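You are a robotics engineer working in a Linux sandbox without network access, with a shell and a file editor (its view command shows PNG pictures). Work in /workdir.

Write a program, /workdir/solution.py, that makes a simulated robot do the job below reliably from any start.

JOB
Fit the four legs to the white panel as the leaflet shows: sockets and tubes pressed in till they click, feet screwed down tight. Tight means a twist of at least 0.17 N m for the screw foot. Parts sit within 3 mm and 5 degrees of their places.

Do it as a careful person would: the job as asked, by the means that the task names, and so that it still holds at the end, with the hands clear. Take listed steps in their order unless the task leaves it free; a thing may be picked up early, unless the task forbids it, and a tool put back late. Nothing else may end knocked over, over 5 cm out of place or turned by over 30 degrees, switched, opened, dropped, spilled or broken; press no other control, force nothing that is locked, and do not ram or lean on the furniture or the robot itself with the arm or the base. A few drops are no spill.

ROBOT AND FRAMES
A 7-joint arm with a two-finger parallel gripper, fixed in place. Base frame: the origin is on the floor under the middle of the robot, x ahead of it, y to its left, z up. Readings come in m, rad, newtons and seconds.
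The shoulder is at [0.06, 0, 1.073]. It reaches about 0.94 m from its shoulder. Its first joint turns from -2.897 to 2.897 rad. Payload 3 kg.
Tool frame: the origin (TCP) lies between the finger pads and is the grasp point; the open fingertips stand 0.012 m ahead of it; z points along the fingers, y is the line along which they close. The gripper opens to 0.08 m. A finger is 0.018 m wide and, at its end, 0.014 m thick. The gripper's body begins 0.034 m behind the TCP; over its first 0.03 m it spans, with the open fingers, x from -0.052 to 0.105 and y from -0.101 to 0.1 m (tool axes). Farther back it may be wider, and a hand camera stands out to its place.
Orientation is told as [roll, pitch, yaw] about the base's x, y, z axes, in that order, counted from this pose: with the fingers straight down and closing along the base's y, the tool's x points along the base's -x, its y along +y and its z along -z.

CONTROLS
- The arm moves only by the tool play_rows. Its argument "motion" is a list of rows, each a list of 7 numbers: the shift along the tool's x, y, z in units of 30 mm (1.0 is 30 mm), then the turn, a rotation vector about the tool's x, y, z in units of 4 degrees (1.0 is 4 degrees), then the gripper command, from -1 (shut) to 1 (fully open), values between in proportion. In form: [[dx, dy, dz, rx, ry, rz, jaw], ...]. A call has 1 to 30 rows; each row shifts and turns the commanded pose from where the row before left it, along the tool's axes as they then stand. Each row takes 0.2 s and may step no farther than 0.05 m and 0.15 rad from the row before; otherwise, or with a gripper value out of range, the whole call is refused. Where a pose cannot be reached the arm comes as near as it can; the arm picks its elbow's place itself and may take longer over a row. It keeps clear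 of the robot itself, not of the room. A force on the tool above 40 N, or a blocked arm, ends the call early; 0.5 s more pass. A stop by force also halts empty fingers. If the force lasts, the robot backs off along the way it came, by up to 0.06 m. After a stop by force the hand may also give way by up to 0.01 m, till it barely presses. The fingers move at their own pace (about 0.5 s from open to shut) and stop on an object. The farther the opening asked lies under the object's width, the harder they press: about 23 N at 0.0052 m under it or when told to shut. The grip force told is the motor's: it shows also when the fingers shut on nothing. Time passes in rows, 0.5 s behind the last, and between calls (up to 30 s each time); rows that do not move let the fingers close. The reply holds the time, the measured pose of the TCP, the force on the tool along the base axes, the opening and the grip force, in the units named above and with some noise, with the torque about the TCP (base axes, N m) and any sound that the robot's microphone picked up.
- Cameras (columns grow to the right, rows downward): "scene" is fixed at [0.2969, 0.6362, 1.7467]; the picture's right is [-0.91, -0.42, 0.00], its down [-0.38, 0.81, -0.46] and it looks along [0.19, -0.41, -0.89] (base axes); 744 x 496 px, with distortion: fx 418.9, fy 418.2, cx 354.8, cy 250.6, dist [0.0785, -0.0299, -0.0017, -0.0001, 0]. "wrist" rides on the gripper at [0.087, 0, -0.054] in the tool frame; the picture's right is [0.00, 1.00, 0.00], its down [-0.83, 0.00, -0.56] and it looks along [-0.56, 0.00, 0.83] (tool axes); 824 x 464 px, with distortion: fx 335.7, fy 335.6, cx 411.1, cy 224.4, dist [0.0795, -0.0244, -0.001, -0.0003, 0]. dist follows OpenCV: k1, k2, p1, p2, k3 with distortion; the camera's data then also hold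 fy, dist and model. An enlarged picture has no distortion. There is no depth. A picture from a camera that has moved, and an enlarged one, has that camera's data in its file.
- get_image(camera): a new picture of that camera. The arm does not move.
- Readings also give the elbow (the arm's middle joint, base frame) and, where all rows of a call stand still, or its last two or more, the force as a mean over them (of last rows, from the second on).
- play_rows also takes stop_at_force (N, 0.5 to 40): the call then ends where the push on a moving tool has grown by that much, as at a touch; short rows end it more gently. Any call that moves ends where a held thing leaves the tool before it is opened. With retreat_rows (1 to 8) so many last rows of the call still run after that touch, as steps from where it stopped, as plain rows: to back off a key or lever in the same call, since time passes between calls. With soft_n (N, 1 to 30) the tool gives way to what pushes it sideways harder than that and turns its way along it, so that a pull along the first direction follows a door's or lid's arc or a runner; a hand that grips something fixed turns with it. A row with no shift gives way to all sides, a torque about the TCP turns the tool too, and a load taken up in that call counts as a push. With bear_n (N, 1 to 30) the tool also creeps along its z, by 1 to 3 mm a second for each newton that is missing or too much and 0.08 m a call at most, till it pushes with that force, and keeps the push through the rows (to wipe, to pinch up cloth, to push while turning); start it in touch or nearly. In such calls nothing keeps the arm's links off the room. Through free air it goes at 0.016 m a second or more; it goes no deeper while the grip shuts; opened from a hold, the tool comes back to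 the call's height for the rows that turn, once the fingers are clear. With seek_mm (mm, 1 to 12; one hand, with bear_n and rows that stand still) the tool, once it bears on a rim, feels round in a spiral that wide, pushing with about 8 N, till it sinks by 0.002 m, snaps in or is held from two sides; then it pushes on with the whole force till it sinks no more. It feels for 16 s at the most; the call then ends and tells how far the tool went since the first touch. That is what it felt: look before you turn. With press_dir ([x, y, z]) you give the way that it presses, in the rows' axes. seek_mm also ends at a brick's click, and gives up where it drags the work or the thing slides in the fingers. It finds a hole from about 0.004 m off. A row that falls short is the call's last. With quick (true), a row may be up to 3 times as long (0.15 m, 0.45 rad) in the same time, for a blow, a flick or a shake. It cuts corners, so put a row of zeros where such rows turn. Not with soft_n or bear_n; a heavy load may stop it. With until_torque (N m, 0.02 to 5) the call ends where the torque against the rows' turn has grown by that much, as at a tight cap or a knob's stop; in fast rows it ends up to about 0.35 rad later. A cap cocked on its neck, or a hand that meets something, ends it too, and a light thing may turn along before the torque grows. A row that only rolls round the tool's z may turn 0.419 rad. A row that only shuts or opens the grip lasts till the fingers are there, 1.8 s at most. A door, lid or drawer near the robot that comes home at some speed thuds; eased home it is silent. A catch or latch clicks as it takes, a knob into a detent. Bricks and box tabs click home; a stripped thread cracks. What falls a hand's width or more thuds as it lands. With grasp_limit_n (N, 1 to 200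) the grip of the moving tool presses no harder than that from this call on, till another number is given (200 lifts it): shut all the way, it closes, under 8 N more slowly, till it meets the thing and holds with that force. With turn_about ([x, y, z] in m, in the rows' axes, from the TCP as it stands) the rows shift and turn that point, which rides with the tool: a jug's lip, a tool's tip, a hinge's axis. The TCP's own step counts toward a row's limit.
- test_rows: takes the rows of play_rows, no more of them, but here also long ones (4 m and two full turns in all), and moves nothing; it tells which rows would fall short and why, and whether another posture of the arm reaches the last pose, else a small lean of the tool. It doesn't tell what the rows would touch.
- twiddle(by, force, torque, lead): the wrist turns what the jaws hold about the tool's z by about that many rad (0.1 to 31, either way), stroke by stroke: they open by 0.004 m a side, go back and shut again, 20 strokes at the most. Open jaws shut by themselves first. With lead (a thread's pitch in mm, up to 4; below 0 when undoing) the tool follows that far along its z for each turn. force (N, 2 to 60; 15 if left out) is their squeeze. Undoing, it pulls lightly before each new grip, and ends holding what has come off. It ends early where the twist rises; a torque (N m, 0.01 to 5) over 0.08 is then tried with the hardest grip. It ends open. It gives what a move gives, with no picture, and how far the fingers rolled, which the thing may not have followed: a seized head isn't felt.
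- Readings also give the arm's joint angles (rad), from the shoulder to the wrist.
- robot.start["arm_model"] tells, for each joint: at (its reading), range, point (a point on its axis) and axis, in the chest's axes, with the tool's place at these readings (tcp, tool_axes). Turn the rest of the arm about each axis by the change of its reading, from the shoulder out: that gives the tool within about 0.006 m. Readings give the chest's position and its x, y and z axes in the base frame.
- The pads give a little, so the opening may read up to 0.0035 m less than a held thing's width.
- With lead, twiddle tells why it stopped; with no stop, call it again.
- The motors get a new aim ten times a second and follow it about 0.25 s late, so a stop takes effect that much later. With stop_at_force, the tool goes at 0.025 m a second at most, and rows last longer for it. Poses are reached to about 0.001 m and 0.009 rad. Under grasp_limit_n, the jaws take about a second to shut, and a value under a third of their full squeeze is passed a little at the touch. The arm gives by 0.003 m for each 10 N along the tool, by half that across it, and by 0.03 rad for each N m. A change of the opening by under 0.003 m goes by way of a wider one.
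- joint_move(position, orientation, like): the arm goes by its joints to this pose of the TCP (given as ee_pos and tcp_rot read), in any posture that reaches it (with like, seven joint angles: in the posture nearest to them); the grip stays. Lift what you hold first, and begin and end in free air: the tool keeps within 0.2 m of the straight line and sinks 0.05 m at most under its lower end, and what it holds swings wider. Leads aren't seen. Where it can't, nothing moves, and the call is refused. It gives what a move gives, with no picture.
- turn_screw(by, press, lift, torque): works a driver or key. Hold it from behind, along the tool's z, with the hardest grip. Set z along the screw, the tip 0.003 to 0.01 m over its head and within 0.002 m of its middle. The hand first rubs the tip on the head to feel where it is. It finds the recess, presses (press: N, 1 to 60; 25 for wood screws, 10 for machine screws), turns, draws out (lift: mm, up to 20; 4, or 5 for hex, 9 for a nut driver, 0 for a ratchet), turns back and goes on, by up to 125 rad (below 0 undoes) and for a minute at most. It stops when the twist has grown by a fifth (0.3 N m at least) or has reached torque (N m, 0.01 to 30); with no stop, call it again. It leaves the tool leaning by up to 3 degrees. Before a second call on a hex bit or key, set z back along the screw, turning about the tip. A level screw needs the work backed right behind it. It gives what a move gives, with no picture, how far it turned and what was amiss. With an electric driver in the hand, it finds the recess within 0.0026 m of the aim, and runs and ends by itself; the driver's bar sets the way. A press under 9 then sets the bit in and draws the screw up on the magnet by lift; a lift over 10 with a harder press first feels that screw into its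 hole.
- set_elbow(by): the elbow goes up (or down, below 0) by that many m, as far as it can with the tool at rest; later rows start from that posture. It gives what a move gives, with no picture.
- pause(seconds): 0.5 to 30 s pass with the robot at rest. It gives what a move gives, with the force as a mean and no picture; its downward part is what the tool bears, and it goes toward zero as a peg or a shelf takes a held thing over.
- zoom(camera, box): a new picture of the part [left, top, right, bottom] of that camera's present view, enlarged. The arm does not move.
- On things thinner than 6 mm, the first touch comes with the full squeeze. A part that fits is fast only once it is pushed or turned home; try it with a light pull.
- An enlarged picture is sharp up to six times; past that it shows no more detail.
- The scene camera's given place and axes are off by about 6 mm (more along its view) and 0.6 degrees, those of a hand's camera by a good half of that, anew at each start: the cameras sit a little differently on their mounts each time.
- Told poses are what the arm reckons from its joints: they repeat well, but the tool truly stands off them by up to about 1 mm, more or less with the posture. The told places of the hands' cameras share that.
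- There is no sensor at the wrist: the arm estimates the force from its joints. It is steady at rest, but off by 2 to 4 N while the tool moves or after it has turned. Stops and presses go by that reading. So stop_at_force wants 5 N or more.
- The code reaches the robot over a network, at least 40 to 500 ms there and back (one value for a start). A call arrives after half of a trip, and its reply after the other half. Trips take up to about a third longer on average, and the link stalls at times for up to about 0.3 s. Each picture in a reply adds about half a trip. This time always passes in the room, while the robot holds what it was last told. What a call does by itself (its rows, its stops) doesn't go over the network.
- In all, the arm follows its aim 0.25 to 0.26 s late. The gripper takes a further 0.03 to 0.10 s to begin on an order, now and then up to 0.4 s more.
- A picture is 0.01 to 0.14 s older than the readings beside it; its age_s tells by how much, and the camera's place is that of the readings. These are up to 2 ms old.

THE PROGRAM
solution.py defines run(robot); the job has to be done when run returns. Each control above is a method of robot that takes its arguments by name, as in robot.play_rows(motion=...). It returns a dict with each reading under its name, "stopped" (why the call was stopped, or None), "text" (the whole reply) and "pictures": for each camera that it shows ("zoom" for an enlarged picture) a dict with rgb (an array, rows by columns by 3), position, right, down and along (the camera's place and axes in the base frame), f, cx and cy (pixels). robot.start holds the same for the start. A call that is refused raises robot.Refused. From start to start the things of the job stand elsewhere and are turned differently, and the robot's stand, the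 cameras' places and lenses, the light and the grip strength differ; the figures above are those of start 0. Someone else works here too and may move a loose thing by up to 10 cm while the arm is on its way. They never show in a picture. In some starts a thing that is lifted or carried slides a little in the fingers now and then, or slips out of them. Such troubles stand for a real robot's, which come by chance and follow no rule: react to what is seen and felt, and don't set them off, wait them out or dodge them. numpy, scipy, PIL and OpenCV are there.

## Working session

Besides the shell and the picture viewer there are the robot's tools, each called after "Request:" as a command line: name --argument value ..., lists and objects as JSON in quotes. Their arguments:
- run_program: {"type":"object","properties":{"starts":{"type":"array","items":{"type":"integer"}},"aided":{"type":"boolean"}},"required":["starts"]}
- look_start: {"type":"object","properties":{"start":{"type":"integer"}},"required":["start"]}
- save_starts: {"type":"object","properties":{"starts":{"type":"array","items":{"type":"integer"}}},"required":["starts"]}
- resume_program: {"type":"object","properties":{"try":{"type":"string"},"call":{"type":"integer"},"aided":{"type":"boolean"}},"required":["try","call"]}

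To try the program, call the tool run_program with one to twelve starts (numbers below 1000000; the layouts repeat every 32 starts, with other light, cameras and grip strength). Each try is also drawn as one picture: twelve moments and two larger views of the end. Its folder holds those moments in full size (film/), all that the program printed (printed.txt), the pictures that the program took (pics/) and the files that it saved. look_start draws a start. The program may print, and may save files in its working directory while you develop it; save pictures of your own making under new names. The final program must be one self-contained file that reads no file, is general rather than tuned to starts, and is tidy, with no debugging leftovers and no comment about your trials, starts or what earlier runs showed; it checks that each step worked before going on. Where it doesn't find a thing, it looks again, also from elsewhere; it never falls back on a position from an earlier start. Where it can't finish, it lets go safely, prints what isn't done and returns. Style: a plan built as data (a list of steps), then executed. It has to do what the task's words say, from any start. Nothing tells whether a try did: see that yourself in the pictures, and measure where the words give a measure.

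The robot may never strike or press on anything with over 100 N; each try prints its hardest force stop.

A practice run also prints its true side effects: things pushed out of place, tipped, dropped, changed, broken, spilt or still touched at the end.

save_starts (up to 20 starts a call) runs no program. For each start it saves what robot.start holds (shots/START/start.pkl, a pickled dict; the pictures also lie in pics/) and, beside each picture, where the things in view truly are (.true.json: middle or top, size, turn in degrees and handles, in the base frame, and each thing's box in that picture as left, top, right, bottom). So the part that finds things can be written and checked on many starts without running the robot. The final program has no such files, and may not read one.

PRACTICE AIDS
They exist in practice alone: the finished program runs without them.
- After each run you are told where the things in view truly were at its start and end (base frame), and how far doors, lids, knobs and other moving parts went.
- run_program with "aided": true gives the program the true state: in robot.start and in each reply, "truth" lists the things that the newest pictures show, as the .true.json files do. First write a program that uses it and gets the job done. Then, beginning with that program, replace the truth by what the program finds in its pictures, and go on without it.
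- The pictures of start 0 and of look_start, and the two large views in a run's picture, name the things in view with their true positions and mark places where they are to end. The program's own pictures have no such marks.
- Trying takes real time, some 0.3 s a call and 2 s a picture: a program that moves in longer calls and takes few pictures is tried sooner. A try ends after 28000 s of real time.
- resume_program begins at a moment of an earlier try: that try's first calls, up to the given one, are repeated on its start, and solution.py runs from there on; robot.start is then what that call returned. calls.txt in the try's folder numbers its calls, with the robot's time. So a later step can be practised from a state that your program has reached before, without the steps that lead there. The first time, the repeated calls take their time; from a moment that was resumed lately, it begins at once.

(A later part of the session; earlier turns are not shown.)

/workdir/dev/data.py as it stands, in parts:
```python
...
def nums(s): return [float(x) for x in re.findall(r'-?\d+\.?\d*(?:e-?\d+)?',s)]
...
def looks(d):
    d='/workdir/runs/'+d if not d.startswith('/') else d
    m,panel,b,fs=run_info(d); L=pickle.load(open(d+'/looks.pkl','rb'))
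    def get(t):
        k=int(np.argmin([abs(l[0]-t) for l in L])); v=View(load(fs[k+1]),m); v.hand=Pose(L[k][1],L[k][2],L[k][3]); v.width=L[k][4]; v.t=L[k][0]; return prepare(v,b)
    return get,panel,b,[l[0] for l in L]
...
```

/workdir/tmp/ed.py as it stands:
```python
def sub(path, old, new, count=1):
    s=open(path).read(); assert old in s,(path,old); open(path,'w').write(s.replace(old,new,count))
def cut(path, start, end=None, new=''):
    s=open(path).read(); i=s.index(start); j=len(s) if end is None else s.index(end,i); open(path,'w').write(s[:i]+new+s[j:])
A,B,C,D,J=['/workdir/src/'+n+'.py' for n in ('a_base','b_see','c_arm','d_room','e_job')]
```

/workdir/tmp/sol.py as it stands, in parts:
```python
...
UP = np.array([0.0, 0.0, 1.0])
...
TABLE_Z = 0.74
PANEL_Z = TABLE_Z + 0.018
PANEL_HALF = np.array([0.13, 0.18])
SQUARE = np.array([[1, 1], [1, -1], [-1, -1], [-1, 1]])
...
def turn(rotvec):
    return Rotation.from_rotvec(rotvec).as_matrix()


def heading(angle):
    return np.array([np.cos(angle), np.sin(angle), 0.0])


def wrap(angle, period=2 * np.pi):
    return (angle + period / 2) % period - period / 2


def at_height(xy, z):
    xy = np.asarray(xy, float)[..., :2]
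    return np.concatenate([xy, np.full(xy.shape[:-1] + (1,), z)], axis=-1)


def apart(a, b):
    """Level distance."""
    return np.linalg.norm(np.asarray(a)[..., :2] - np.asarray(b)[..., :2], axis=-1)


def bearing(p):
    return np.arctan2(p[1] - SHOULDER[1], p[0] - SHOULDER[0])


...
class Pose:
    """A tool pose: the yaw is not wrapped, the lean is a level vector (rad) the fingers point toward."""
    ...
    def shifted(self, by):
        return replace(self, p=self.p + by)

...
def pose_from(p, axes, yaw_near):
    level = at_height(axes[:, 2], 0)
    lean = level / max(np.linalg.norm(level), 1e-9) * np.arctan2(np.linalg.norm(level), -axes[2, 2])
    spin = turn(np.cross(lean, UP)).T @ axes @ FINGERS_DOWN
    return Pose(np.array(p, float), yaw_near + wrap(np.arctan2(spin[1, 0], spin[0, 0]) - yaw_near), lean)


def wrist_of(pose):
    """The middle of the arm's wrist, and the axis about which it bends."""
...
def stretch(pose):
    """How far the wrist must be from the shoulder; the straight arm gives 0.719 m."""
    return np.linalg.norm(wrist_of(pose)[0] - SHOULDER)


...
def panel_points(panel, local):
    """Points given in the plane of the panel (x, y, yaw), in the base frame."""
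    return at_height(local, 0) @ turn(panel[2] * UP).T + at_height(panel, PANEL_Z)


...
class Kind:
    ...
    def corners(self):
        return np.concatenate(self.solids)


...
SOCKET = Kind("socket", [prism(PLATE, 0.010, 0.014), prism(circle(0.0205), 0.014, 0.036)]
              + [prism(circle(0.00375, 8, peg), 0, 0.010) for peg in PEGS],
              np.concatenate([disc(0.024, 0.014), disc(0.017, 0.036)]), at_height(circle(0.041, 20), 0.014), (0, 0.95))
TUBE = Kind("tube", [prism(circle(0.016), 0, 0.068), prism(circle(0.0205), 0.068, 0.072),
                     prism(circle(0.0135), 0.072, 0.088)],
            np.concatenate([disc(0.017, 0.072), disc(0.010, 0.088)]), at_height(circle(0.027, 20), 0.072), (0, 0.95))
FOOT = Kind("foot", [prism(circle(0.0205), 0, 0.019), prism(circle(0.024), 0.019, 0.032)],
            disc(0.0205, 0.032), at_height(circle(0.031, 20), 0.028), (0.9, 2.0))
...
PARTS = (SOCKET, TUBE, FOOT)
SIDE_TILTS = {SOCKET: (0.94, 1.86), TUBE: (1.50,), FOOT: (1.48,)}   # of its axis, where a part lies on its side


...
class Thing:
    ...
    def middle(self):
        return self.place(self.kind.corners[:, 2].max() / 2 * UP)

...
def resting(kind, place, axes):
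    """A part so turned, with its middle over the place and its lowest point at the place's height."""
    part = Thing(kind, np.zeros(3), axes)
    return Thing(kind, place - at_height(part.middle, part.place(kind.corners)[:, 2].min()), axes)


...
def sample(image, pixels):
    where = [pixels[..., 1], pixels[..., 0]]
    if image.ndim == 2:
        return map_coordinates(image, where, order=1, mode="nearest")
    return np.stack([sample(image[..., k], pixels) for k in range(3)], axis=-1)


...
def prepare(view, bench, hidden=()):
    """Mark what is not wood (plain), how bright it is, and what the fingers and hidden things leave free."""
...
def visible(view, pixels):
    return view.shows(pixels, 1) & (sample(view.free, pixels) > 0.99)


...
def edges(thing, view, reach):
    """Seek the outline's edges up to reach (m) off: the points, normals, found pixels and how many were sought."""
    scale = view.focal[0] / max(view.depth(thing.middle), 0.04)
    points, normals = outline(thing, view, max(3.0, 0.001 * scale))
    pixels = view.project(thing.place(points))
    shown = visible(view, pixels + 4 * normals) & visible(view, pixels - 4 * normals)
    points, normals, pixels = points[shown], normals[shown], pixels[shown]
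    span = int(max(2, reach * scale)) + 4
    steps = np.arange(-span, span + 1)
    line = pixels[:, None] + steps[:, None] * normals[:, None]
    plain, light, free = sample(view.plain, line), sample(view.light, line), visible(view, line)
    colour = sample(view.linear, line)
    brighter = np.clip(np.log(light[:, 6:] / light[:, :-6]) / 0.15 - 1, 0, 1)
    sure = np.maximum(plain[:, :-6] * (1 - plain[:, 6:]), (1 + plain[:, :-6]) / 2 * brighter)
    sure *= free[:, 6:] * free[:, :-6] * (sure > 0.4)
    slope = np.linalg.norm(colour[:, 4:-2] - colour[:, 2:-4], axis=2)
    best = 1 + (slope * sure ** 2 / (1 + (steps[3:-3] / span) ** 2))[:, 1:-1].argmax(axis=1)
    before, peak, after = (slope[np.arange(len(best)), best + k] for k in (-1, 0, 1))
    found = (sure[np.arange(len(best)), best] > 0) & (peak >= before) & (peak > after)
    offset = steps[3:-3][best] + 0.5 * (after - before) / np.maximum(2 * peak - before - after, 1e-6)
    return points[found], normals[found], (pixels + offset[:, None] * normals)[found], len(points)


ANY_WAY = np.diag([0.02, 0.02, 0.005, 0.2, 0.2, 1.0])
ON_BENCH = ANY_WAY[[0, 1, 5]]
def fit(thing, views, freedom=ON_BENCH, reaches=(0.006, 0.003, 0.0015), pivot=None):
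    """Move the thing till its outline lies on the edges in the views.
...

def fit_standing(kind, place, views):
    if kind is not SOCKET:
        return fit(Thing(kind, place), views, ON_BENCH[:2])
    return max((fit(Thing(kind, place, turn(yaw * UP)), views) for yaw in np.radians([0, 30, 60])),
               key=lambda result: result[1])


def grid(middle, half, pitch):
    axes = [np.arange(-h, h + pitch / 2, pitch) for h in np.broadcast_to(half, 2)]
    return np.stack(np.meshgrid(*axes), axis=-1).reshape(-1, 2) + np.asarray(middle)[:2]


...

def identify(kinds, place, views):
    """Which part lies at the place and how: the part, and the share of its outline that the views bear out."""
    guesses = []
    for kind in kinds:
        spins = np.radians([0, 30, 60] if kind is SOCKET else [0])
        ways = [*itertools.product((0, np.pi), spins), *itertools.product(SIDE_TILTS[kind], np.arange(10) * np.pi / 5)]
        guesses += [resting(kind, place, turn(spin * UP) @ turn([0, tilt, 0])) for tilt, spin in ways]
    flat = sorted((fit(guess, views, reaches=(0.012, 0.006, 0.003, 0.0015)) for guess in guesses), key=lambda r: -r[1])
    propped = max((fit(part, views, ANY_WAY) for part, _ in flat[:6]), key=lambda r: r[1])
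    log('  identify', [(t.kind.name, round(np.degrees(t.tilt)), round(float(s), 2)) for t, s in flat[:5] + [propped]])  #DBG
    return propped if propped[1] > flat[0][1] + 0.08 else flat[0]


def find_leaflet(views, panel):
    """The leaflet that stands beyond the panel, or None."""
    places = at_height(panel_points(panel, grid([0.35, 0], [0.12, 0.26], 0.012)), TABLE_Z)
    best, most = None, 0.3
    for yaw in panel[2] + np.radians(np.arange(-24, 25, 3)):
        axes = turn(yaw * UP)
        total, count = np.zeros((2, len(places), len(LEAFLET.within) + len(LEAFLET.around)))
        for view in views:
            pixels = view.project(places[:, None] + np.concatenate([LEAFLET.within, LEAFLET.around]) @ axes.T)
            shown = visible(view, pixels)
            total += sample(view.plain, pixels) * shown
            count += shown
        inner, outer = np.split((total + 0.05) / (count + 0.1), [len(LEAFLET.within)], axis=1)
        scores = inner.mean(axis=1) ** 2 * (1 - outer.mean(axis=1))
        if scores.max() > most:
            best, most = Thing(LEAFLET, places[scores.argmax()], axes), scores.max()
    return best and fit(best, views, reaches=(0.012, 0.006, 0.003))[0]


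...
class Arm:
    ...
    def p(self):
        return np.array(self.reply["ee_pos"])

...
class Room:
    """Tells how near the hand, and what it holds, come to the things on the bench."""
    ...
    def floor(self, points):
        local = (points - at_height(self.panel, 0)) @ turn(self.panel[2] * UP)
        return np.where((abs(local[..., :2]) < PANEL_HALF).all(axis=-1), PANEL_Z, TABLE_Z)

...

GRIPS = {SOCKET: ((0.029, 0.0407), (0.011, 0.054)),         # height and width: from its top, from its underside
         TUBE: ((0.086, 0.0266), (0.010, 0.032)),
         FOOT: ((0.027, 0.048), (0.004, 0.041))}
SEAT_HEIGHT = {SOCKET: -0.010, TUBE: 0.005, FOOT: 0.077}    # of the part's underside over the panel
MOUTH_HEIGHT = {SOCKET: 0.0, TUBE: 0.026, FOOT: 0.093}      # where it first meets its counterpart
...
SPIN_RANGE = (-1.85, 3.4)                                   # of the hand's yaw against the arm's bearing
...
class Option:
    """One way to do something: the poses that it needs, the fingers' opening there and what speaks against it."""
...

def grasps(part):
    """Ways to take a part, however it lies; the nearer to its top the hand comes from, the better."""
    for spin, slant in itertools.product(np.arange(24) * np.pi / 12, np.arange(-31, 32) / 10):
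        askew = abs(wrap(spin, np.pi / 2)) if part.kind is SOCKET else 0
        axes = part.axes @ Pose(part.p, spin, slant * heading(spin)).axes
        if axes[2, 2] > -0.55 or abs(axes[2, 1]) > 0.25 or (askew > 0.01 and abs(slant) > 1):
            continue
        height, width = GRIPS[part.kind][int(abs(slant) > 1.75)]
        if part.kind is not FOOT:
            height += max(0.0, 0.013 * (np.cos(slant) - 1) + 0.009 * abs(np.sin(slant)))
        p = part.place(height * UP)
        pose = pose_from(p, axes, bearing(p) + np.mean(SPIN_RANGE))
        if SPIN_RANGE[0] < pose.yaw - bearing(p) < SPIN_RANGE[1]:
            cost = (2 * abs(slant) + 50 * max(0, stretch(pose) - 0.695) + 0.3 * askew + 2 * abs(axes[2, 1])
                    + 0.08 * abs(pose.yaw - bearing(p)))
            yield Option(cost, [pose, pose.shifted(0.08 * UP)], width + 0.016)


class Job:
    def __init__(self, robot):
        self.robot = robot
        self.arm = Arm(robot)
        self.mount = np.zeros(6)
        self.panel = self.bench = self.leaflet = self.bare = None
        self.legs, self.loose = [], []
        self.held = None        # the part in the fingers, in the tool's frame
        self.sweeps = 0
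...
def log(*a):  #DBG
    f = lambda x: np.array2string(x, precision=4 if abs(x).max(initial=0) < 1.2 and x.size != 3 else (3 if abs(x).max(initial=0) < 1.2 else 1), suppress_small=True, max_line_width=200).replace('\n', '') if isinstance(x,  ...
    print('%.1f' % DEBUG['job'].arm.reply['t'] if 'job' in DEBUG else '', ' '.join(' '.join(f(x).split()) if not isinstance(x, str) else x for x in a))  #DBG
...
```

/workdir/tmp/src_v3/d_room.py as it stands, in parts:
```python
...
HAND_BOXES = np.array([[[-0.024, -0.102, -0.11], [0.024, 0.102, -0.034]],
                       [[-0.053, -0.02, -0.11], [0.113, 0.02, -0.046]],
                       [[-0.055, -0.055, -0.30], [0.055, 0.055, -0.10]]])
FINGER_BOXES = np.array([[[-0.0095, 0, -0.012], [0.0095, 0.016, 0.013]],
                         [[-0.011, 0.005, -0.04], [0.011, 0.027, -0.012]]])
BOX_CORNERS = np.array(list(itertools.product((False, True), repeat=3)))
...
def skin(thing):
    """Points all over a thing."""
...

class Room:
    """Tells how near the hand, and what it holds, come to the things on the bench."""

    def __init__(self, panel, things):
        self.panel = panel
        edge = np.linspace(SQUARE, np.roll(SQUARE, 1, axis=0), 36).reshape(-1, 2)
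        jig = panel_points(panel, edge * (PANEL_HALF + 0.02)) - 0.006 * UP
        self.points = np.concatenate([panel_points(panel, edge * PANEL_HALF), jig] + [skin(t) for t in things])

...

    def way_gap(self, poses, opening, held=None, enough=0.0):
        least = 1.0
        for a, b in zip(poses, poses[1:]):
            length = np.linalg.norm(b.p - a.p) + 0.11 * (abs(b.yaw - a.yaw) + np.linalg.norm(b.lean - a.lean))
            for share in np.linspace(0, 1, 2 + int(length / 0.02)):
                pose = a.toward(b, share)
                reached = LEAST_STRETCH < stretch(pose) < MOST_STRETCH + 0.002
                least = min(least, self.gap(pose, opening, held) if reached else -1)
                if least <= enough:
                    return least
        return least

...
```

View /workdir/tmp/a.png

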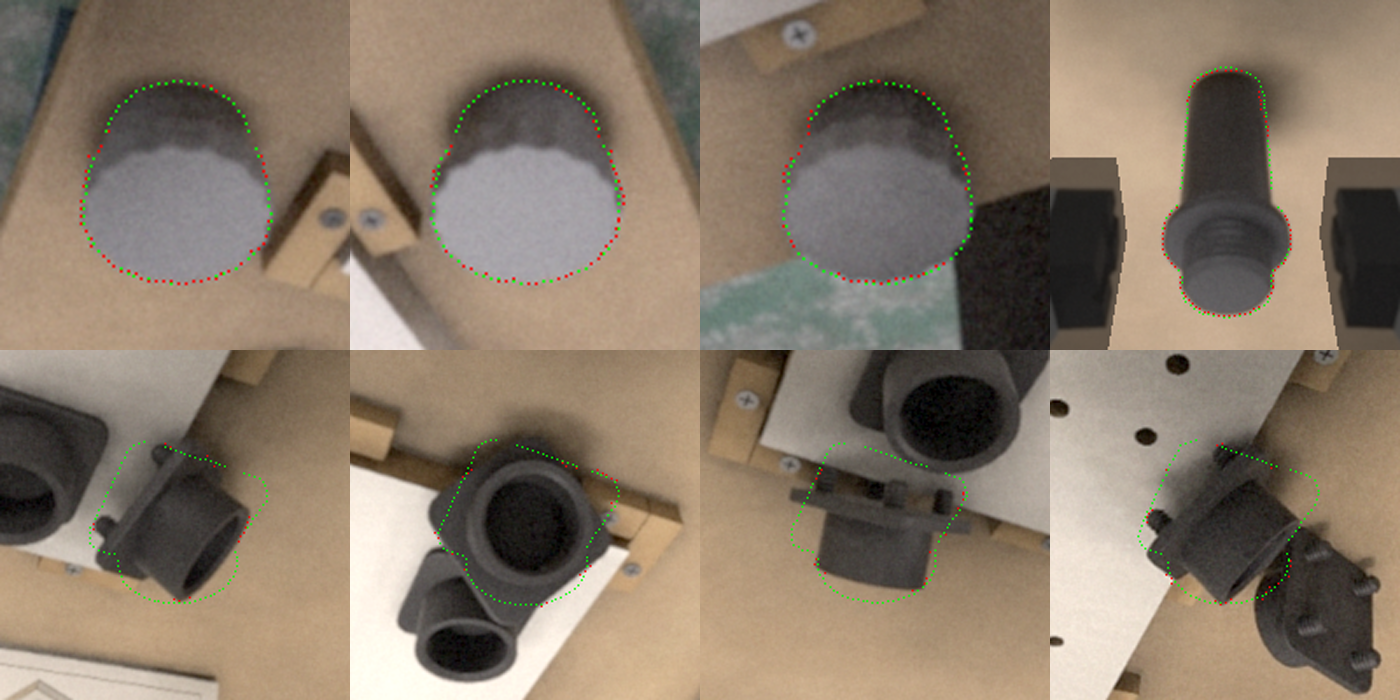

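View /workdir/tmp/b.png

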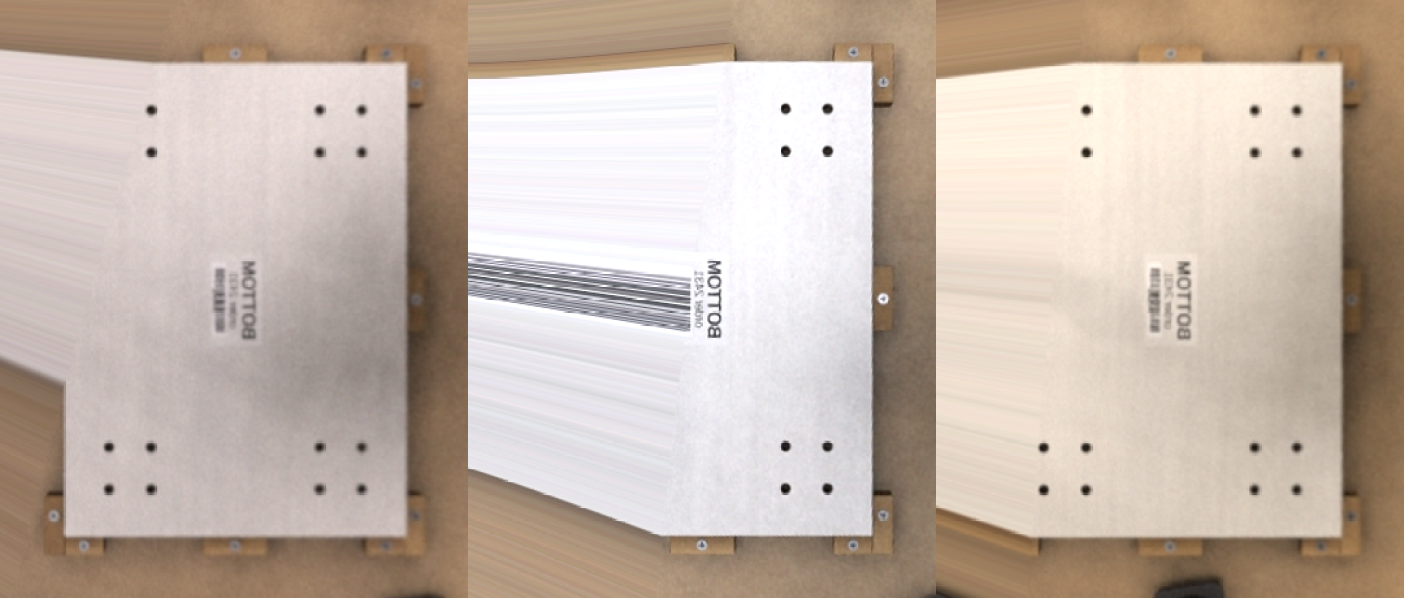

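```bash
cd /workdir && python - <<'EOF'
exec(open('/workdir/tmp/ed.py').read())
cut(B,"    plain, light, free = sample(view.plain, line)","    return points[found], normals[found]",'''    plain, colour, free = sample(view.plain, line), sample(view.linear, line), visible(view, line)
    red = np.log(colour[..., 0] ** (1 / 2.2) + 6)
    brighter = np.clip((red[:, 6:] - red[:, :-6]) / 0.13 - 1, 0, 1)
    sure = np.maximum(plain[:, :-6] * (1 - plain[:, 6:]), (1 + plain[:, :-6]) / 2 * brighter)
    slope = np.linalg.norm(colour[:, 3:-1] - colour[:, 1:-3], axis=2)
    before, peak, after = slope[:, :-2], slope[:, 1:-1], slope[:, 2:]
    merit = peak * sure ** 2 * ((sure > 0.4) & (peak >= before) & (peak > after) & free[:, 6:] & free[:, :-6])
    best = np.arange(len(points)), (merit / (1 + (steps[3:-3] / span) ** 2)).argmax(axis=1)
    found = merit[best] > 0
    offset = (steps[3:-3] + 0.5 * (after - before) / np.maximum(2 * peak - before - after, 1e-6))[best]
''')
sub(B,"span = int(max(2, reach * scale)) + 4","span = int(max(2, reach * scale)) + 3")
EOF
cat > tmp/t15.py <<'EOF'
exec(open('/workdir/dev/data.py').read())
import sol, multiprocessing as mp
sol.log=lambda *a:None
def cases(d):
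    L=open(d+'/printed.txt').read().split('\n'); out=[]; seen=[]
    T=[(i,eval(l.split('TRUTH')[1])) for i,l in enumerate(L) if ' TRUTH ' in l]
    for i,l in enumerate(L):
        if ' inspect ' in l and T:
            n=nums(l); t,place,k=n[0],np.array(n[1:4]),int(n[4])
            if any(apart(place,q)<0.03 for q in seen): continue
            seen.append(place)
            tr=([x for j,x in T if j>i] or [T[-1][1]])[0]; prev=([T[0][1]]+[x for j,x in T if j<i])[-1]
            near=[x for x in prev+tr if x[0]!='anel' and apart(x[1:3],place)<0.03]
            out.append((d,t,place,k,n[-1],n[-2],near[-1] if near else None,prev))
    return out
KK={'cket':SOCKET,'tube':TUBE,'foot':FOOT}
def views_of(c):
    d,t,place,k,s,tilt,true,prev=c
    get,panel,b,ts=looks(d)
    others=[Thing(KK[x[0]],np.array(x[1:4])-KK[x[0]].corners[:,2].max()/2*UP,turn(panel[2]*UP)) for x in prev if x[0] in KK and x[4]==0 and (apart(x[1:3],place)>0.03 or x[3] in (0.766,0.807))]
    return [prepare(get(u),b,others) for u in [u for u in ts if u<t+0.06][-k:]],panel,others
def one(c):
    d,t,place,k,s,tilt,true,prev=c
    V,panel,others=views_of(c); t0=time.time()
    kinds=[KK[true[0]]] if true and s>0.25 else [SOCKET,TUBE]
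    part,sup=identify(kinds,at_height(place,Room(panel,[]).floor(place)),V)
    return '%s %.0f %s k%d old %.2f/%d -> %.2f %s %s %d  true %s  %.0fs'%(d[-11:],t,place[:2],k,s,tilt,sup,part.kind.name,part.middle.round(3),np.degrees(part.tilt),true,time.time()-t0)
if __name__=='__main__':
    C=[c for d in sorted(glob.glob('/workdir/runs/07[69]_start*')) for c in cases(d)]
    real=[c for c in C if c[4]>0.42 or (c[6] and c[6][4]>0)]; false=[c for c in C if c[4]<=0.42 and not (c[6] and c[6][4]>0)]
    sel=[c for c in real if c[4]<0.62 or c[5]>1]+sorted(false,key=lambda c:-c[4])[:8]
    if len(sys.argv)>1: sel=[c for c in sel if c[4]<0.42]
    with mp.Pool(2) as p:
        for r in p.imap(one,sel): print(r)
EOF
export OMP_NUM_THREADS=1; python tmp/t11.py; python tmp/t15.py
```

```text
socket 54
   s1 [0.76 0.8  0.92 0.99 1.  ]
   s2 [0.69 0.93 0.98 1.   1.  ]
   ex [-2.68 -0.16  0.27  0.6   0.82]
   ey [-0.44 -0.19  0.04  0.34  0.53]
   false [0.08 0.1  0.18 0.3  0.4 ]
  worst [[37.0, 83.8, 0.9696969696969697, 0.6944444444444444], [41.0, 580.4, 0.7557251908396947, 0.9555555555555556], [43.0, 51.9, 0.76, 0.9880239520958084]] [[37.0, 83.8, -2.68, 0.01], [45.0, 43.8, 0.74, -0.44]]
tube 58
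   s1 [0.75 0.9  0.97 1.   1.  ]
   s2 [0.67 0.75 0.88 0.93 0.96]
   ex [-0.89 -0.53  0.05  1.05  1.82]
   ey [-0.31 -0.21  0.14  0.37  0.52]
   false [0.02 0.09 0.15 0.25 0.37]
  worst [[43.0, 257.8, 0.75, 0.6712328767123288], [41.0, 608.0, 0.9108910891089109, 0.6903225806451613], [39.0, 171.2, 0.9183673469387755, 0.7094594594594594]] [[59.0, 393.9, 1.82, 0.06], [37.0, 461.3, 1.8, 0.2]]
foot 43
   s1 [0.81 0.88 0.93 0.96 0.99]
   s2 [0.59 0.8  0.86 0.88 0.92]
   ex [-0.37 -0.21  0.07  0.28  0.8 ]
   ey [-0.53 -0.24 -0.    0.17  0.25]
   false [0.   0.   0.09 0.14 0.21]
  worst [[59.0, 624.0, 0.8446601941747572, 0.5933333333333334], [63.0, 807.2, 0.9896907216494846, 0.7697368421052632], [51.0, 537.5, 0.9387755102040817, 0.7718120805369127]] [[48.0, 666.4, 0.8, -0.02], [51.0, 537.5, 0.56, 0.04]]
076_start37 360 [ 0.685 -0.4  ] k3 old 0.55/0 -> 0.90 tube [ 0.686 -0.401  0.784] 0  true None  3s
076_start37 664 [0.686 0.397] k3 old 0.45/0 -> 0.91 tube [0.686 0.398 0.784] 0  true ('tube', 0.686, 0.399, 0.784, 0)  1s
076_start43 249 [ 0.707 -0.207] k3 old 0.68/86 -> 0.86 tube [ 0.709 -0.206  0.76 ] 86  true ('tube', 0.709, -0.206, 0.759, 86)  1s
076_start43 569 [ 0.663 -0.335] k3 old 0.56/0 -> 0.95 tube [ 0.663 -0.336  0.784] 0  true None  3s
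076_start43 667 [ 0.62  -0.203] k3 old 0.72/85 -> 0.90 tube [ 0.62  -0.201  0.759] 85  true ('tube', 0.618, -0.201, 0.759, 86)  1s
076_start43 757 [ 0.624 -0.25 ] k3 old 0.60/0 -> 0.93 tube [ 0.624 -0.25   0.784] 0  true None  3s
076_start43 978 [ 0.769 -0.312] k3 old 0.72/180 -> 0.86 foot [ 0.772 -0.315  0.756] 179  true ('foot', 0.773, -0.314, 0.796, 180)  1s
076_start48 141 [0.65  0.035] k3 old 0.59/0 -> 0.73 socket [0.654 0.037 0.776] 0  true ('cket', 0.653, 0.036, 0.776, 0)  2s
076_start59 207 [0.515 0.253] k3 old 0.59/0 -> 0.67 socket [0.514 0.253 0.758] 0  true ('cket', 0.514, 0.253, 0.758, 0)  2s
079_start32 156 [0.543 0.33 ] k3 old 0.71/106 -> 0.91 socket [0.539 0.329 0.765] 106  true ('cket', 0.539, 0.329, 0.765, 107)  2s
079_start32 296 [0.499 0.228] k3 old 0.25/180 -> 0.32 socket [0.497 0.225 0.776] 0  true ('cket', 0.499, 0.232, 0.772, 50)  2s
079_start32 542 [0.539 0.29 ] k3 old 0.61/106 -> 0.88 socket [0.536 0.29  0.765] 106  true ('cket', 0.535, 0.29, 0.765, 107)  2s
079_start34 57 [ 0.408 -0.016] k3 old 0.47/0 -> 0.72 foot [ 0.409 -0.016  0.756] 0  true ('foot', 0.409, -0.016, 0.756, 0)  1s
079_start34 153 [0.423 0.385] k3 old 0.62/106 -> 0.92 socket [0.425 0.383 0.765] 106  true ('cket', 0.425, 0.383, 0.765, 107)  2s
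079_start34 726 [ 0.491 -0.11 ] k3 old 0.61/0 -> 0.83 foot [ 0.489 -0.107  0.756] 0  true ('foot', 0.489, -0.107, 0.756, 0)  1s
079_start35 58 [ 0.611 -0.281] k3 old 0.58/0 -> 0.73 foot [ 0.609 -0.279  0.756] 0  true ('foot', 0.609, -0.28, 0.756, 0)  1s
079_start35 238 [0.504 0.297] k3 old 0.52/0 -> 0.57 socket [0.504 0.298 0.758] 0  true ('cket', 0.504, 0.297, 0.758, 0)  2s
079_start35 260 [0.45  0.335] k3 old 0.84/180 -> 0.94 socket [0.448 0.332 0.758] 180  true ('cket', 0.439, 0.338, 0.758, 180)  2s
079_start35 362 [0.535 0.353] k3 old 0.72/180 -> 0.91 socket [0.535 0.352 0.758] 180  true ('cket', 0.535, 0.352, 0.758, 180)  2s
079_start35 440 [0.636 0.301] k3 old 0.52/106 -> 0.87 socket [0.632 0.302 0.765] 106  true None  2s
079_start35 582 [0.516 0.5  ] k3 old 0.66/106 -> 0.91 socket [0.513 0.504 0.765] 106  true None  3s
079_start35 742 [ 0.652 -0.39 ] k3 old 0.55/0 -> 0.80 foot [ 0.653 -0.391  0.756] 0  true ('foot', 0.652, -0.391, 0.756, 0)  1s
079_start35 785 [ 0.541 -0.441] k3 old 0.64/85 -> 0.90 tube [ 0.541 -0.441  0.759] 85  true ('tube', 0.541, -0.442, 0.759, 86)  1s
079_start35 806 [ 0.589 -0.364] k3 old 0.66/85 -> 0.87 tube [ 0.591 -0.364  0.759] 85  true ('tube', 0.59, -0.364, 0.759, 86)  1s
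079_start35 1014 [ 0.85  -0.222] k1 old 0.85/88 -> 0.99 tube [ 0.848 -0.221  0.759] 85  true ('tube', 0.848, -0.222, 0.759, 86)  0s
079_start36 62 [ 0.416 -0.026] k3 old 0.43/0 -> 0.65 foot [ 0.414 -0.027  0.756] 0  true ('foot', 0.415, -0.028, 0.756, 0)  1s
079_start36 428 [0.698 0.349] k3 old 0.65/106 -> 0.88 socket [0.697 0.344 0.765] 106  true ('cket', 0.698, 0.343, 0.765, 107)  3s
079_start36 586 [0.585 0.351] k3 old 0.75/49 -> 0.86 socket [0.584 0.352 0.766] 50  true None  2s
079_start36 781 [0.461 0.32 ] k3 old 0.63/106 -> 0.92 socket [0.459 0.317 0.765] 106  true ('cket', 0.459, 0.316, 0.765, 107)  3s
079_start36 967 [0.465 0.351] k3 old 0.61/0 -> 0.69 socket [0.478 0.351 0.758] 0  true None  3s
079_start38 172 [ 0.444 -0.355] k3 old 0.62/0 -> 0.71 socket [ 0.445 -0.356  0.776] 0  true ('cket', 0.444, -0.356, 0.776, 0)  3s
079_start39 332 [0.614 0.362] k3 old 0.80/106 -> 0.94 socket [0.613 0.362 0.765] 106  true ('cket', 0.613, 0.362, 0.765, 107)  2s
079_start45 165 [0.676 0.229] k3 old 0.23/53 -> 0.41 socket [0.675 0.226 0.773] 8  true ('cket', 0.675, 0.239, 0.772, 49)  3s
079_start45 581 [ 0.419 -0.204] k3 old 0.61/0 -> 0.80 foot [ 0.419 -0.202  0.756] 0  true ('foot', 0.42, -0.202, 0.756, 0)  1s
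079_start55 509 [ 0.694 -0.104] k3 old 0.85/85 -> 0.94 tube [ 0.692 -0.102  0.759] 85  true ('tube', 0.691, -0.102, 0.759, 86)  1s
079_start38 497 [0.97  0.092] k1 old 0.37/85 -> 0.46 tube [0.973 0.098 0.759] 85  true None  1s
079_start36 206 [0.664 0.709] k1 old 0.37/84 -> 0.58 socket [0.689 0.719 0.757] 122  true None  2s
076_start41 1125 [0.596 0.757] k1 old 0.34/85 -> 0.41 tube [0.599 0.755 0.759] 85  true None  1s
079_start45 670 [0.663 0.707] k1 old 0.33/53 -> 0.41 tube [0.67  0.706 0.759] 85  true None  2s
076_start41 889 [0.514 0.757] k1 old 0.32/85 -> 0.47 tube [0.513 0.751 0.759] 78  true None  2s
079_start32 710 [0.647 0.707] k1 old 0.31/53 -> 0.48 tube [0.65  0.707 0.759] 85  true None  1s
076_start41 968 [ 0.791 -0.557] k1 old 0.30/85 -> 0.35 tube [ 0.792 -0.558  0.759] 85  true None  1s
079_start38 625 [ 0.151 -0.918] k1 old 0.30/85 -> 0.33 tube [ 0.143 -0.929  0.759] 85  true None  1s
```

```bash
cd /workdir && python - <<'EOF'
import glob,re
for f in sorted(glob.glob('/workdir/runs/0[4-7]*_start*/printed.txt')):
    L=open(f).read().split('\n'); t0=None; pick=''
    for i,l in enumerate(L):
        if ' width ' in l:
            try: t0=float(l.split()[0])
            except: pass
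        if ' pick ' in l: pick=l
        if 'slipped' in l:
            tr=[x for x in L[i:i+3] if 'TRUTH' in x]
            try: odd=[x for x in eval(tr[0].split('TRUTH')[1]) if x[4]>0 and x[0]!='flet']; dt=round(float(tr[0].split()[0])-t0,1)
            except Exception as e: odd='?'; dt=0
            print(f[14:25],re.sub(r'tilt \S+|cost.*','',pick)[:90],dt,odd)
EOF
```

```text
068_start38 288.1 pick tube [ 0.319 -0.546 0.74 ] yaw -1.047 lean [ 0. -0. 0.]  0 ?
068_start39 95.3 pick socket [0.483 0.493 0.74 ] yaw 0.1544 lean [0. 0. 0.]  0 ?
068_start43 39.0 pick socket [0.479 0.466 0.74 ] yaw 0.5265 lean [0. 0. 0.]  0 ?
068_start43 146.3 pick socket [0.517 0.332 0.74 ] yaw -0.1472 lean [ 0. -0. 0.]  0 ?
068_start43 444.4 pick foot [ 0.517 -0.233 0.74 ] yaw -0.5236 lean [ 0. -0. 0.]  0 ?
068_start48 69.6 pick socket [0.55 0.433 0.74 ] yaw 0.3624 lean [0. 0. 0.]  0 ?
068_start51 69.1 pick socket [0.474 0.493 0.74 ] yaw 0.1722 lean [0. 0. 0.]  0 ?
068_start51 105.0 pick socket [0.56 0.467 0.74 ] yaw 1.041 lean [0. 0. 0.]  0 ?
076_start41 393.6 pick socket [0.468 0.399 0.74 ]  yaw -0.002122 lean [0. 0. 0.]  4.0 []
076_start41 680.6 pick tube [ 0.42 -0.001 0.74 ]  yaw 1.11e-16 lean [-0.1 0. 0. ]  1.4 [('tube', 0.434, -0.003, 0.79, 18)]
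076_start43 173.9 pick tube [ 0.662 -0.38 0.74 ]  yaw -0.5236 lean [0. 0. 0.]  5.1 [('tube', 0.709, -0.206, 0.759, 86)]
076_start43 344.4 pick tube [ 0.827 -0.253 0.74 ]  yaw -0.2618 lean [ 0.193 -0.052 0. ]  1.6 [('tube', 0.709, -0.206, 0.759, 86)]
076_start43 568.6 pick tube [ 0.663 -0.336 0.74 ]  yaw -0.618 lean [0. 0. 0.]  5.1 [('tube', 0.618, -0.201, 0.759, 86)]
076_start43 904.4 pick foot [ 0.831 -0.326 0.74 ]  yaw -0.5236 lean [ 0.346 -0.2 0. ]  2.6 [('foot', 0.772, -0.315, 0.756, 180)]
076_start48 72.5 pick socket [0.718 0.25 0.74 ]  yaw 1.277 lean [0. 0. 0.]  5.1 []
076_start48 556.8 pick foot [ 0.526 -0.267 0.74 ]  yaw -0.5236 lean [0. 0. 0.]  3.8 []
076_start51 102.0 pick socket [0.56 0.467 0.74 ]  yaw 1.03 lean [0. 0. 0.]  5.7 []
076_start51 168.9 pick socket [0.545 0.366 0.758]  yaw 0.9811 lean [0. 0. 0.]  2.0 []
076_start52 65.4 pick socket [0.435 0.514 0.74 ]  yaw 0.6903 lean [0. 0. 0.]  5.3 []
076_start63 74.1 pick socket [0.576 0.423 0.74 ]  yaw 0.9466 lean [0. 0. 0.]  3.8 []
076_start63 348.6 pick tube [ 0.73 -0.267 0.74 ]  yaw -0.2618 lean [0. 0. 0.]  1.9 []
076_start63 415.9 pick tube [ 0.731 -0.266 0.74 ]  yaw -0.3786 lean [0. 0. 0.]  1.5 []
079_start32 81.7 pick socket [0.633 0.318 0.74 ]  yaw 0.1534 lean [0. 0. 0.]  4.4 [('cket', 0.532, 0.333, 0.767, 90)]
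079_start32 443.0 pick socket [0.524 0.337 0.77 ]  yaw -0.5141 lean [-0.662 0.374 0. ]  5.1 [('cket', 0.535, 0.29, 0.765, 107), ('cket', 0.499, 0.232, 0.772, 50)]
079_start38 105.7 pick socket [ 0.506 -0.268 0.758]  yaw -1.234 lean [0. 0. 0.]  5.3 []
079_start39 34.9 pick socket [0.398 0.434 0.74 ]  yaw 0.475 lean [0. 0. 0.]  5.5 []
079_start39 189.9 pick socket [0.483 0.493 0.74 ]  yaw 0.1354 lean [0. 0. 0.]  5.1 []
```

```bash
cd /workdir && python - <<'EOF'
exec(open('/workdir/tmp/ed.py').read())
cut(B,"def identify(kinds, place, views):","def find_leaflet",'''def identify(kinds, place, views):
    """Which part lies at the place and how: the part, and the share of its outline that the views bear out."""
    def best_of(ways, place, freedom):
        guesses = [resting(kind, place, turn(toward * UP) @ turn([0, tilt, 0]) @ turn(spin * UP))
                   for kind, tilt, toward, spin in ways]
        return max((fit(guess, views, freedom, (0.012, 0.006, 0.003, 0.0015)) for guess in guesses), key=by_support)

    level = [(kind, tilt, 0, spin) for kind in kinds for tilt in (0, np.pi) for spin in SPINS[kind]]
    level += [(kind, tilt, k * np.pi / 5, 0) for kind in kinds for tilt in SIDE_TILTS[kind] for k in range(10)]
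    part, support = best_of(level, place, ON_BENCH)
    propped = fit(part, views, ANY_WAY)
    if 0.25 < propped[1] < 0.8 and len(views) > 1:
        leaning = [(kind, tilt, k * np.pi / 4, spin) for kind in kinds for tilt in (0.6, 1.25, 1.9, 2.55)
                   for k in range(8) for spin in SPINS[kind]]
        propped = max(propped, best_of(leaning, at_height(place, TABLE_Z + 0.008), ANY_WAY), key=by_support)
    log('  identify', [(t.kind.name, round(np.degrees(t.tilt)), round(float(s), 2)) for t, s in [(part, support), propped]])  #DBG
    return propped if propped[1] > support + 0.08 else (part, support)


''')
cut(B,"def fit_standing(kind, place, views):","def grid(",'''def by_support(result):
    return result[1]


def fit_standing(kind, place, views):
    return max((fit(Thing(kind, place, turn(spin * UP)), views) for spin in SPINS[kind]), key=by_support)


''')
sub(B,"SIDE_TILTS = {SOCKET: (0.94, 1.86), TUBE: (1.50,), FOOT: (1.48,)}   # of its axis, where a part lies on its side\n",
"SPINS = {SOCKET: np.radians([0, 30, 60]), TUBE: (0,), FOOT: (0,)}   # about its axis, as first guesses\nSIDE_TILTS = {SOCKET: (0.88, 1.86), TUBE: (1.50,), FOOT: (1.48,)}   # of its axis, where a part lies on its side\n")
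EOF
export OMP_NUM_THREADS=1; python tmp/t15.py | grep -E "start3[56] (58|62|238|586|967) |start32 296|start45 165|start34 57|start48|start59|start38 172|k[12]"; grep -ho "('cket[^)]*, [3-7][0-9])" runs/079*/printed.txt | sort | uniq -c
```

```text
076_start48 141 [0.65  0.035] k3 old 0.59/0 -> 0.73 socket [0.654 0.037 0.776] 0  true ('cket', 0.653, 0.036, 0.776, 0)  10s
076_start59 207 [0.515 0.253] k3 old 0.59/0 -> 0.67 socket [0.514 0.253 0.758] 0  true ('cket', 0.514, 0.253, 0.758, 0)  10s
079_start32 296 [0.499 0.228] k3 old 0.25/180 -> 0.54 socket [0.5   0.23  0.772] 31  true ('cket', 0.499, 0.232, 0.772, 50)  12s
079_start34 57 [ 0.408 -0.016] k3 old 0.47/0 -> 0.72 foot [ 0.409 -0.016  0.756] 0  true ('foot', 0.409, -0.016, 0.756, 0)  4s
079_start35 58 [ 0.611 -0.281] k3 old 0.58/0 -> 0.73 foot [ 0.609 -0.279  0.756] 0  true ('foot', 0.609, -0.28, 0.756, 0)  4s
079_start35 238 [0.504 0.297] k3 old 0.52/0 -> 0.57 socket [0.504 0.298 0.758] 0  true ('cket', 0.504, 0.297, 0.758, 0)  9s
079_start35 1014 [ 0.85  -0.222] k1 old 0.85/88 -> 0.99 tube [ 0.848 -0.221  0.759] 85  true ('tube', 0.848, -0.222, 0.759, 86)  0s
079_start36 62 [ 0.416 -0.026] k3 old 0.43/0 -> 0.65 foot [ 0.414 -0.027  0.756] 0  true ('foot', 0.415, -0.028, 0.756, 0)  3s
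079_start36 586 [0.585 0.351] k3 old 0.75/49 -> 0.87 socket [0.584 0.352 0.766] 50  true None  2s
079_start36 967 [0.465 0.351] k3 old 0.61/0 -> 0.69 socket [0.478 0.351 0.758] 0  true None  13s
079_start38 172 [ 0.444 -0.355] k3 old 0.62/0 -> 0.71 socket [ 0.445 -0.356  0.776] 0  true ('cket', 0.444, -0.356, 0.776, 0)  9s
079_start45 165 [0.676 0.229] k3 old 0.23/53 -> 0.88 socket [0.674 0.233 0.772] 49  true ('cket', 0.675, 0.239, 0.772, 49)  16s
079_start38 497 [0.97  0.092] k1 old 0.37/85 -> 0.47 socket [0.979 0.1   0.766] 50  true None  1s
079_start36 206 [0.664 0.709] k1 old 0.37/84 -> 0.58 socket [0.689 0.719 0.757] 122  true None  1s
076_start41 1125 [0.596 0.757] k1 old 0.34/85 -> 0.41 tube [0.599 0.755 0.759] 85  true None  1s
079_start45 670 [0.663 0.707] k1 old 0.33/53 -> 0.42 socket [0.668 0.703 0.766] 50  true None  1s
076_start41 889 [0.514 0.757] k1 old 0.32/85 -> 0.47 tube [0.513 0.751 0.759] 78  true None  1s
079_start32 710 [0.647 0.707] k1 old 0.31/53 -> 0.48 tube [0.65  0.707 0.759] 85  true None  1s
076_start41 968 [ 0.791 -0.557] k1 old 0.30/85 -> 0.35 tube [ 0.792 -0.558  0.759] 85  true None  1s
079_start38 625 [ 0.151 -0.918] k1 old 0.30/85 -> 0.33 tube [ 0.143 -0.929  0.759] 85  true None  1s
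      7 ('cket', 0.499, 0.232, 0.772, 50)
      1 ('cket', 0.675, 0.233, 0.772, 50)
      6 ('cket', 0.675, 0.239, 0.772, 49)
```

```bash
cd /workdir && python - <<'EOF'
exec(open('/workdir/tmp/ed.py').read())
sub(B,'''        return max((fit(guess, views, freedom, (0.012, 0.006, 0.003, 0.0015)) for guess in guesses), key=by_support)
''','''        for count in (8, 3, 1):
            fits = sorted((fit(guess, views, freedom, (0.012, 0.006, 0.003, 0.0015)) for guess in guesses), key=by_support)
            guesses = [part for part, _ in fits[-count:]]
        return fits[-1]
''')
cut(D,"class Room:","    def way_gap",'''def hand_boxes(opening):
    left = FINGER_BOXES + [0, opening / 2, 0]
    return np.concatenate([HAND_BOXES, left, np.sort(left * [1, -1, 1], axis=1)])


def box_gap(boxes, points):
    outside = np.maximum(np.maximum(boxes[:, :1] - points, points - boxes[:, 1:]), 0)
    return np.sqrt((outside ** 2).sum(axis=2).min(initial=1))


class Room:
    """Tells how near the hand, and what it holds, come to the things on the bench."""

    def __init__(self, panel, things):
        self.panel = panel
        edge = np.linspace(SQUARE, np.roll(SQUARE, 1, axis=0), 49).reshape(-1, 2)
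        rim = edge * (PANEL_HALF + 0.017)
        cleats = rim[(abs(rim) < 0.028).any(axis=1) | (abs(rim) > PANEL_HALF - 0.036).all(axis=1)]
        self.points = np.concatenate([panel_points(panel, edge * PANEL_HALF), panel_points(panel, cleats) - 0.006 * UP]
                                     + [skin(thing) for thing in things])

    def floor(self, points):
        local = (points - at_height(self.panel, 0)) @ turn(self.panel[2] * UP)
        return np.where((abs(local[..., :2]) < PANEL_HALF).all(axis=-1), PANEL_Z, TABLE_Z)

    def gap(self, pose, opening, held=None):
        axes, (wrist, bend) = pose.axes, wrist_of(pose)
        near = self.points[apart(self.points, pose.p) < 0.36]
        bodies = [(pose.p, axes, hand_boxes(opening))]
        if held:
            shape = held.kind.corners
            bodies.append((pose.p + axes @ held.p, axes @ held.axes, np.array([[shape.min(axis=0), shape.max(axis=0)]])))
        balls = wrist + np.outer([-0.075, 0, 0.075], bend)
        least = min(np.linalg.norm(near - balls[:, None], axis=2).min(initial=1), balls[:, 2].min() - PANEL_Z) - 0.055
        for origin, frame, boxes in bodies:
            corners = np.where(BOX_CORNERS, boxes[:, 1:], boxes[:, :1]) @ frame.T + origin
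            least = min(least, (corners[..., 2] - self.floor(corners)).min() + 0.002, box_gap(boxes, (near - origin) @ frame))
        return least

''')
cut(J,"GRIPS = {","SEAT_HEIGHT",'''GRIPS = {SOCKET: ((0.029, 0.0407), (0.034, 0.0407), (0.011, 0.054)),     # height and width, the best first
         TUBE: ((0.086, 0.0266), (0.048, 0.032), (0.028, 0.032), (0.008, 0.032)),
         FOOT: ((0.027, 0.048), (0.004, 0.041))}
''')
cut(J,"def grasps(part):","class Job:",'''def grasps(part):
    """Ways to take a part across its axis, however it lies; the nearer to its top the hand comes from, the better."""
    points = skin(part)
    level = np.arctan2(part.axes[2, 1], part.axes[2, 0]) if part.tilt > 0.1 and part.kind is not SOCKET else 0
    for spin, slant in itertools.product(level + np.arange(24) * np.pi / 12, np.arange(-31, 32) / 10):
        askew = abs(wrap(spin, np.pi / 2)) if part.kind is SOCKET else 0
        axes = part.axes @ Pose(part.p, spin, slant * heading(spin)).axes
        hand = pose_from(part.p, axes, bearing(part.p) + np.mean(SPIN_RANGE))
        if axes[2, 2] > -0.55 or abs(axes[2, 1]) > 0.55 or not SPIN_RANGE[0] < hand.yaw - bearing(part.p) < SPIN_RANGE[1]:
            continue
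        for rank, (height, width) in enumerate(GRIPS[part.kind]):
            for short in (0, 0.006)[:1 + (abs(np.sin(slant)) > 0.6)]:
                pose = replace(hand, p=part.place(height * UP) - short * axes[:, 2])
                if box_gap(hand_boxes(width + 0.003), (points - pose.p) @ axes) > 0.0005:
                    cost = (2 * abs(slant) + 0.5 * rank + 100 * short + 0.3 * askew + 3 * abs(axes[2, 1])
                            + 50 * max(0, stretch(pose) - 0.695) + 0.08 * abs(pose.yaw - bearing(part.p)))
                    yield Option(cost, [pose, pose.shifted(0.08 * UP)], width + 0.016)


''')
EOF
export OMP_NUM_THREADS=1; python tmp/t15.py 1 | head -2; sed -n '/^def skin/,/^def within/p' src/d_room.py
```

```text
079_start32 296 [0.499 0.228] k3 old 0.25/180 -> 0.84 socket [0.5   0.232 0.772] 49  true ('cket', 0.499, 0.232, 0.772, 50)  13s
079_start45 165 [0.676 0.229] k3 old 0.23/53 -> 0.88 socket [0.674 0.233 0.772] 50  true ('cket', 0.675, 0.239, 0.772, 49)  14s
def skin(thing):
    """Points all over a thing."""
    if thing.kind is LEAFLET:
        face = np.linspace(np.linspace(SHEET[0], SHEET[1], 36), np.linspace(SHEET[3], SHEET[2], 36), 25)
        props = np.linspace(face[:, [0, -1]], face[:, [0, -1]] * [0, 1, 0] + [0.0965, 0, 0], 12)
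        return thing.place(np.concatenate([face.reshape(-1, 3), props.reshape(-1, 3)]))
    return thing.place(np.concatenate([
        np.linspace(low[::2], high[::2], 2 + int((high[0, 2] - low[0, 2]) / 0.012)).reshape(-1, 3)
        for low, high in (np.split(corners, 2) for corners in thing.kind.solids)]))


def within_reach(pose):
```

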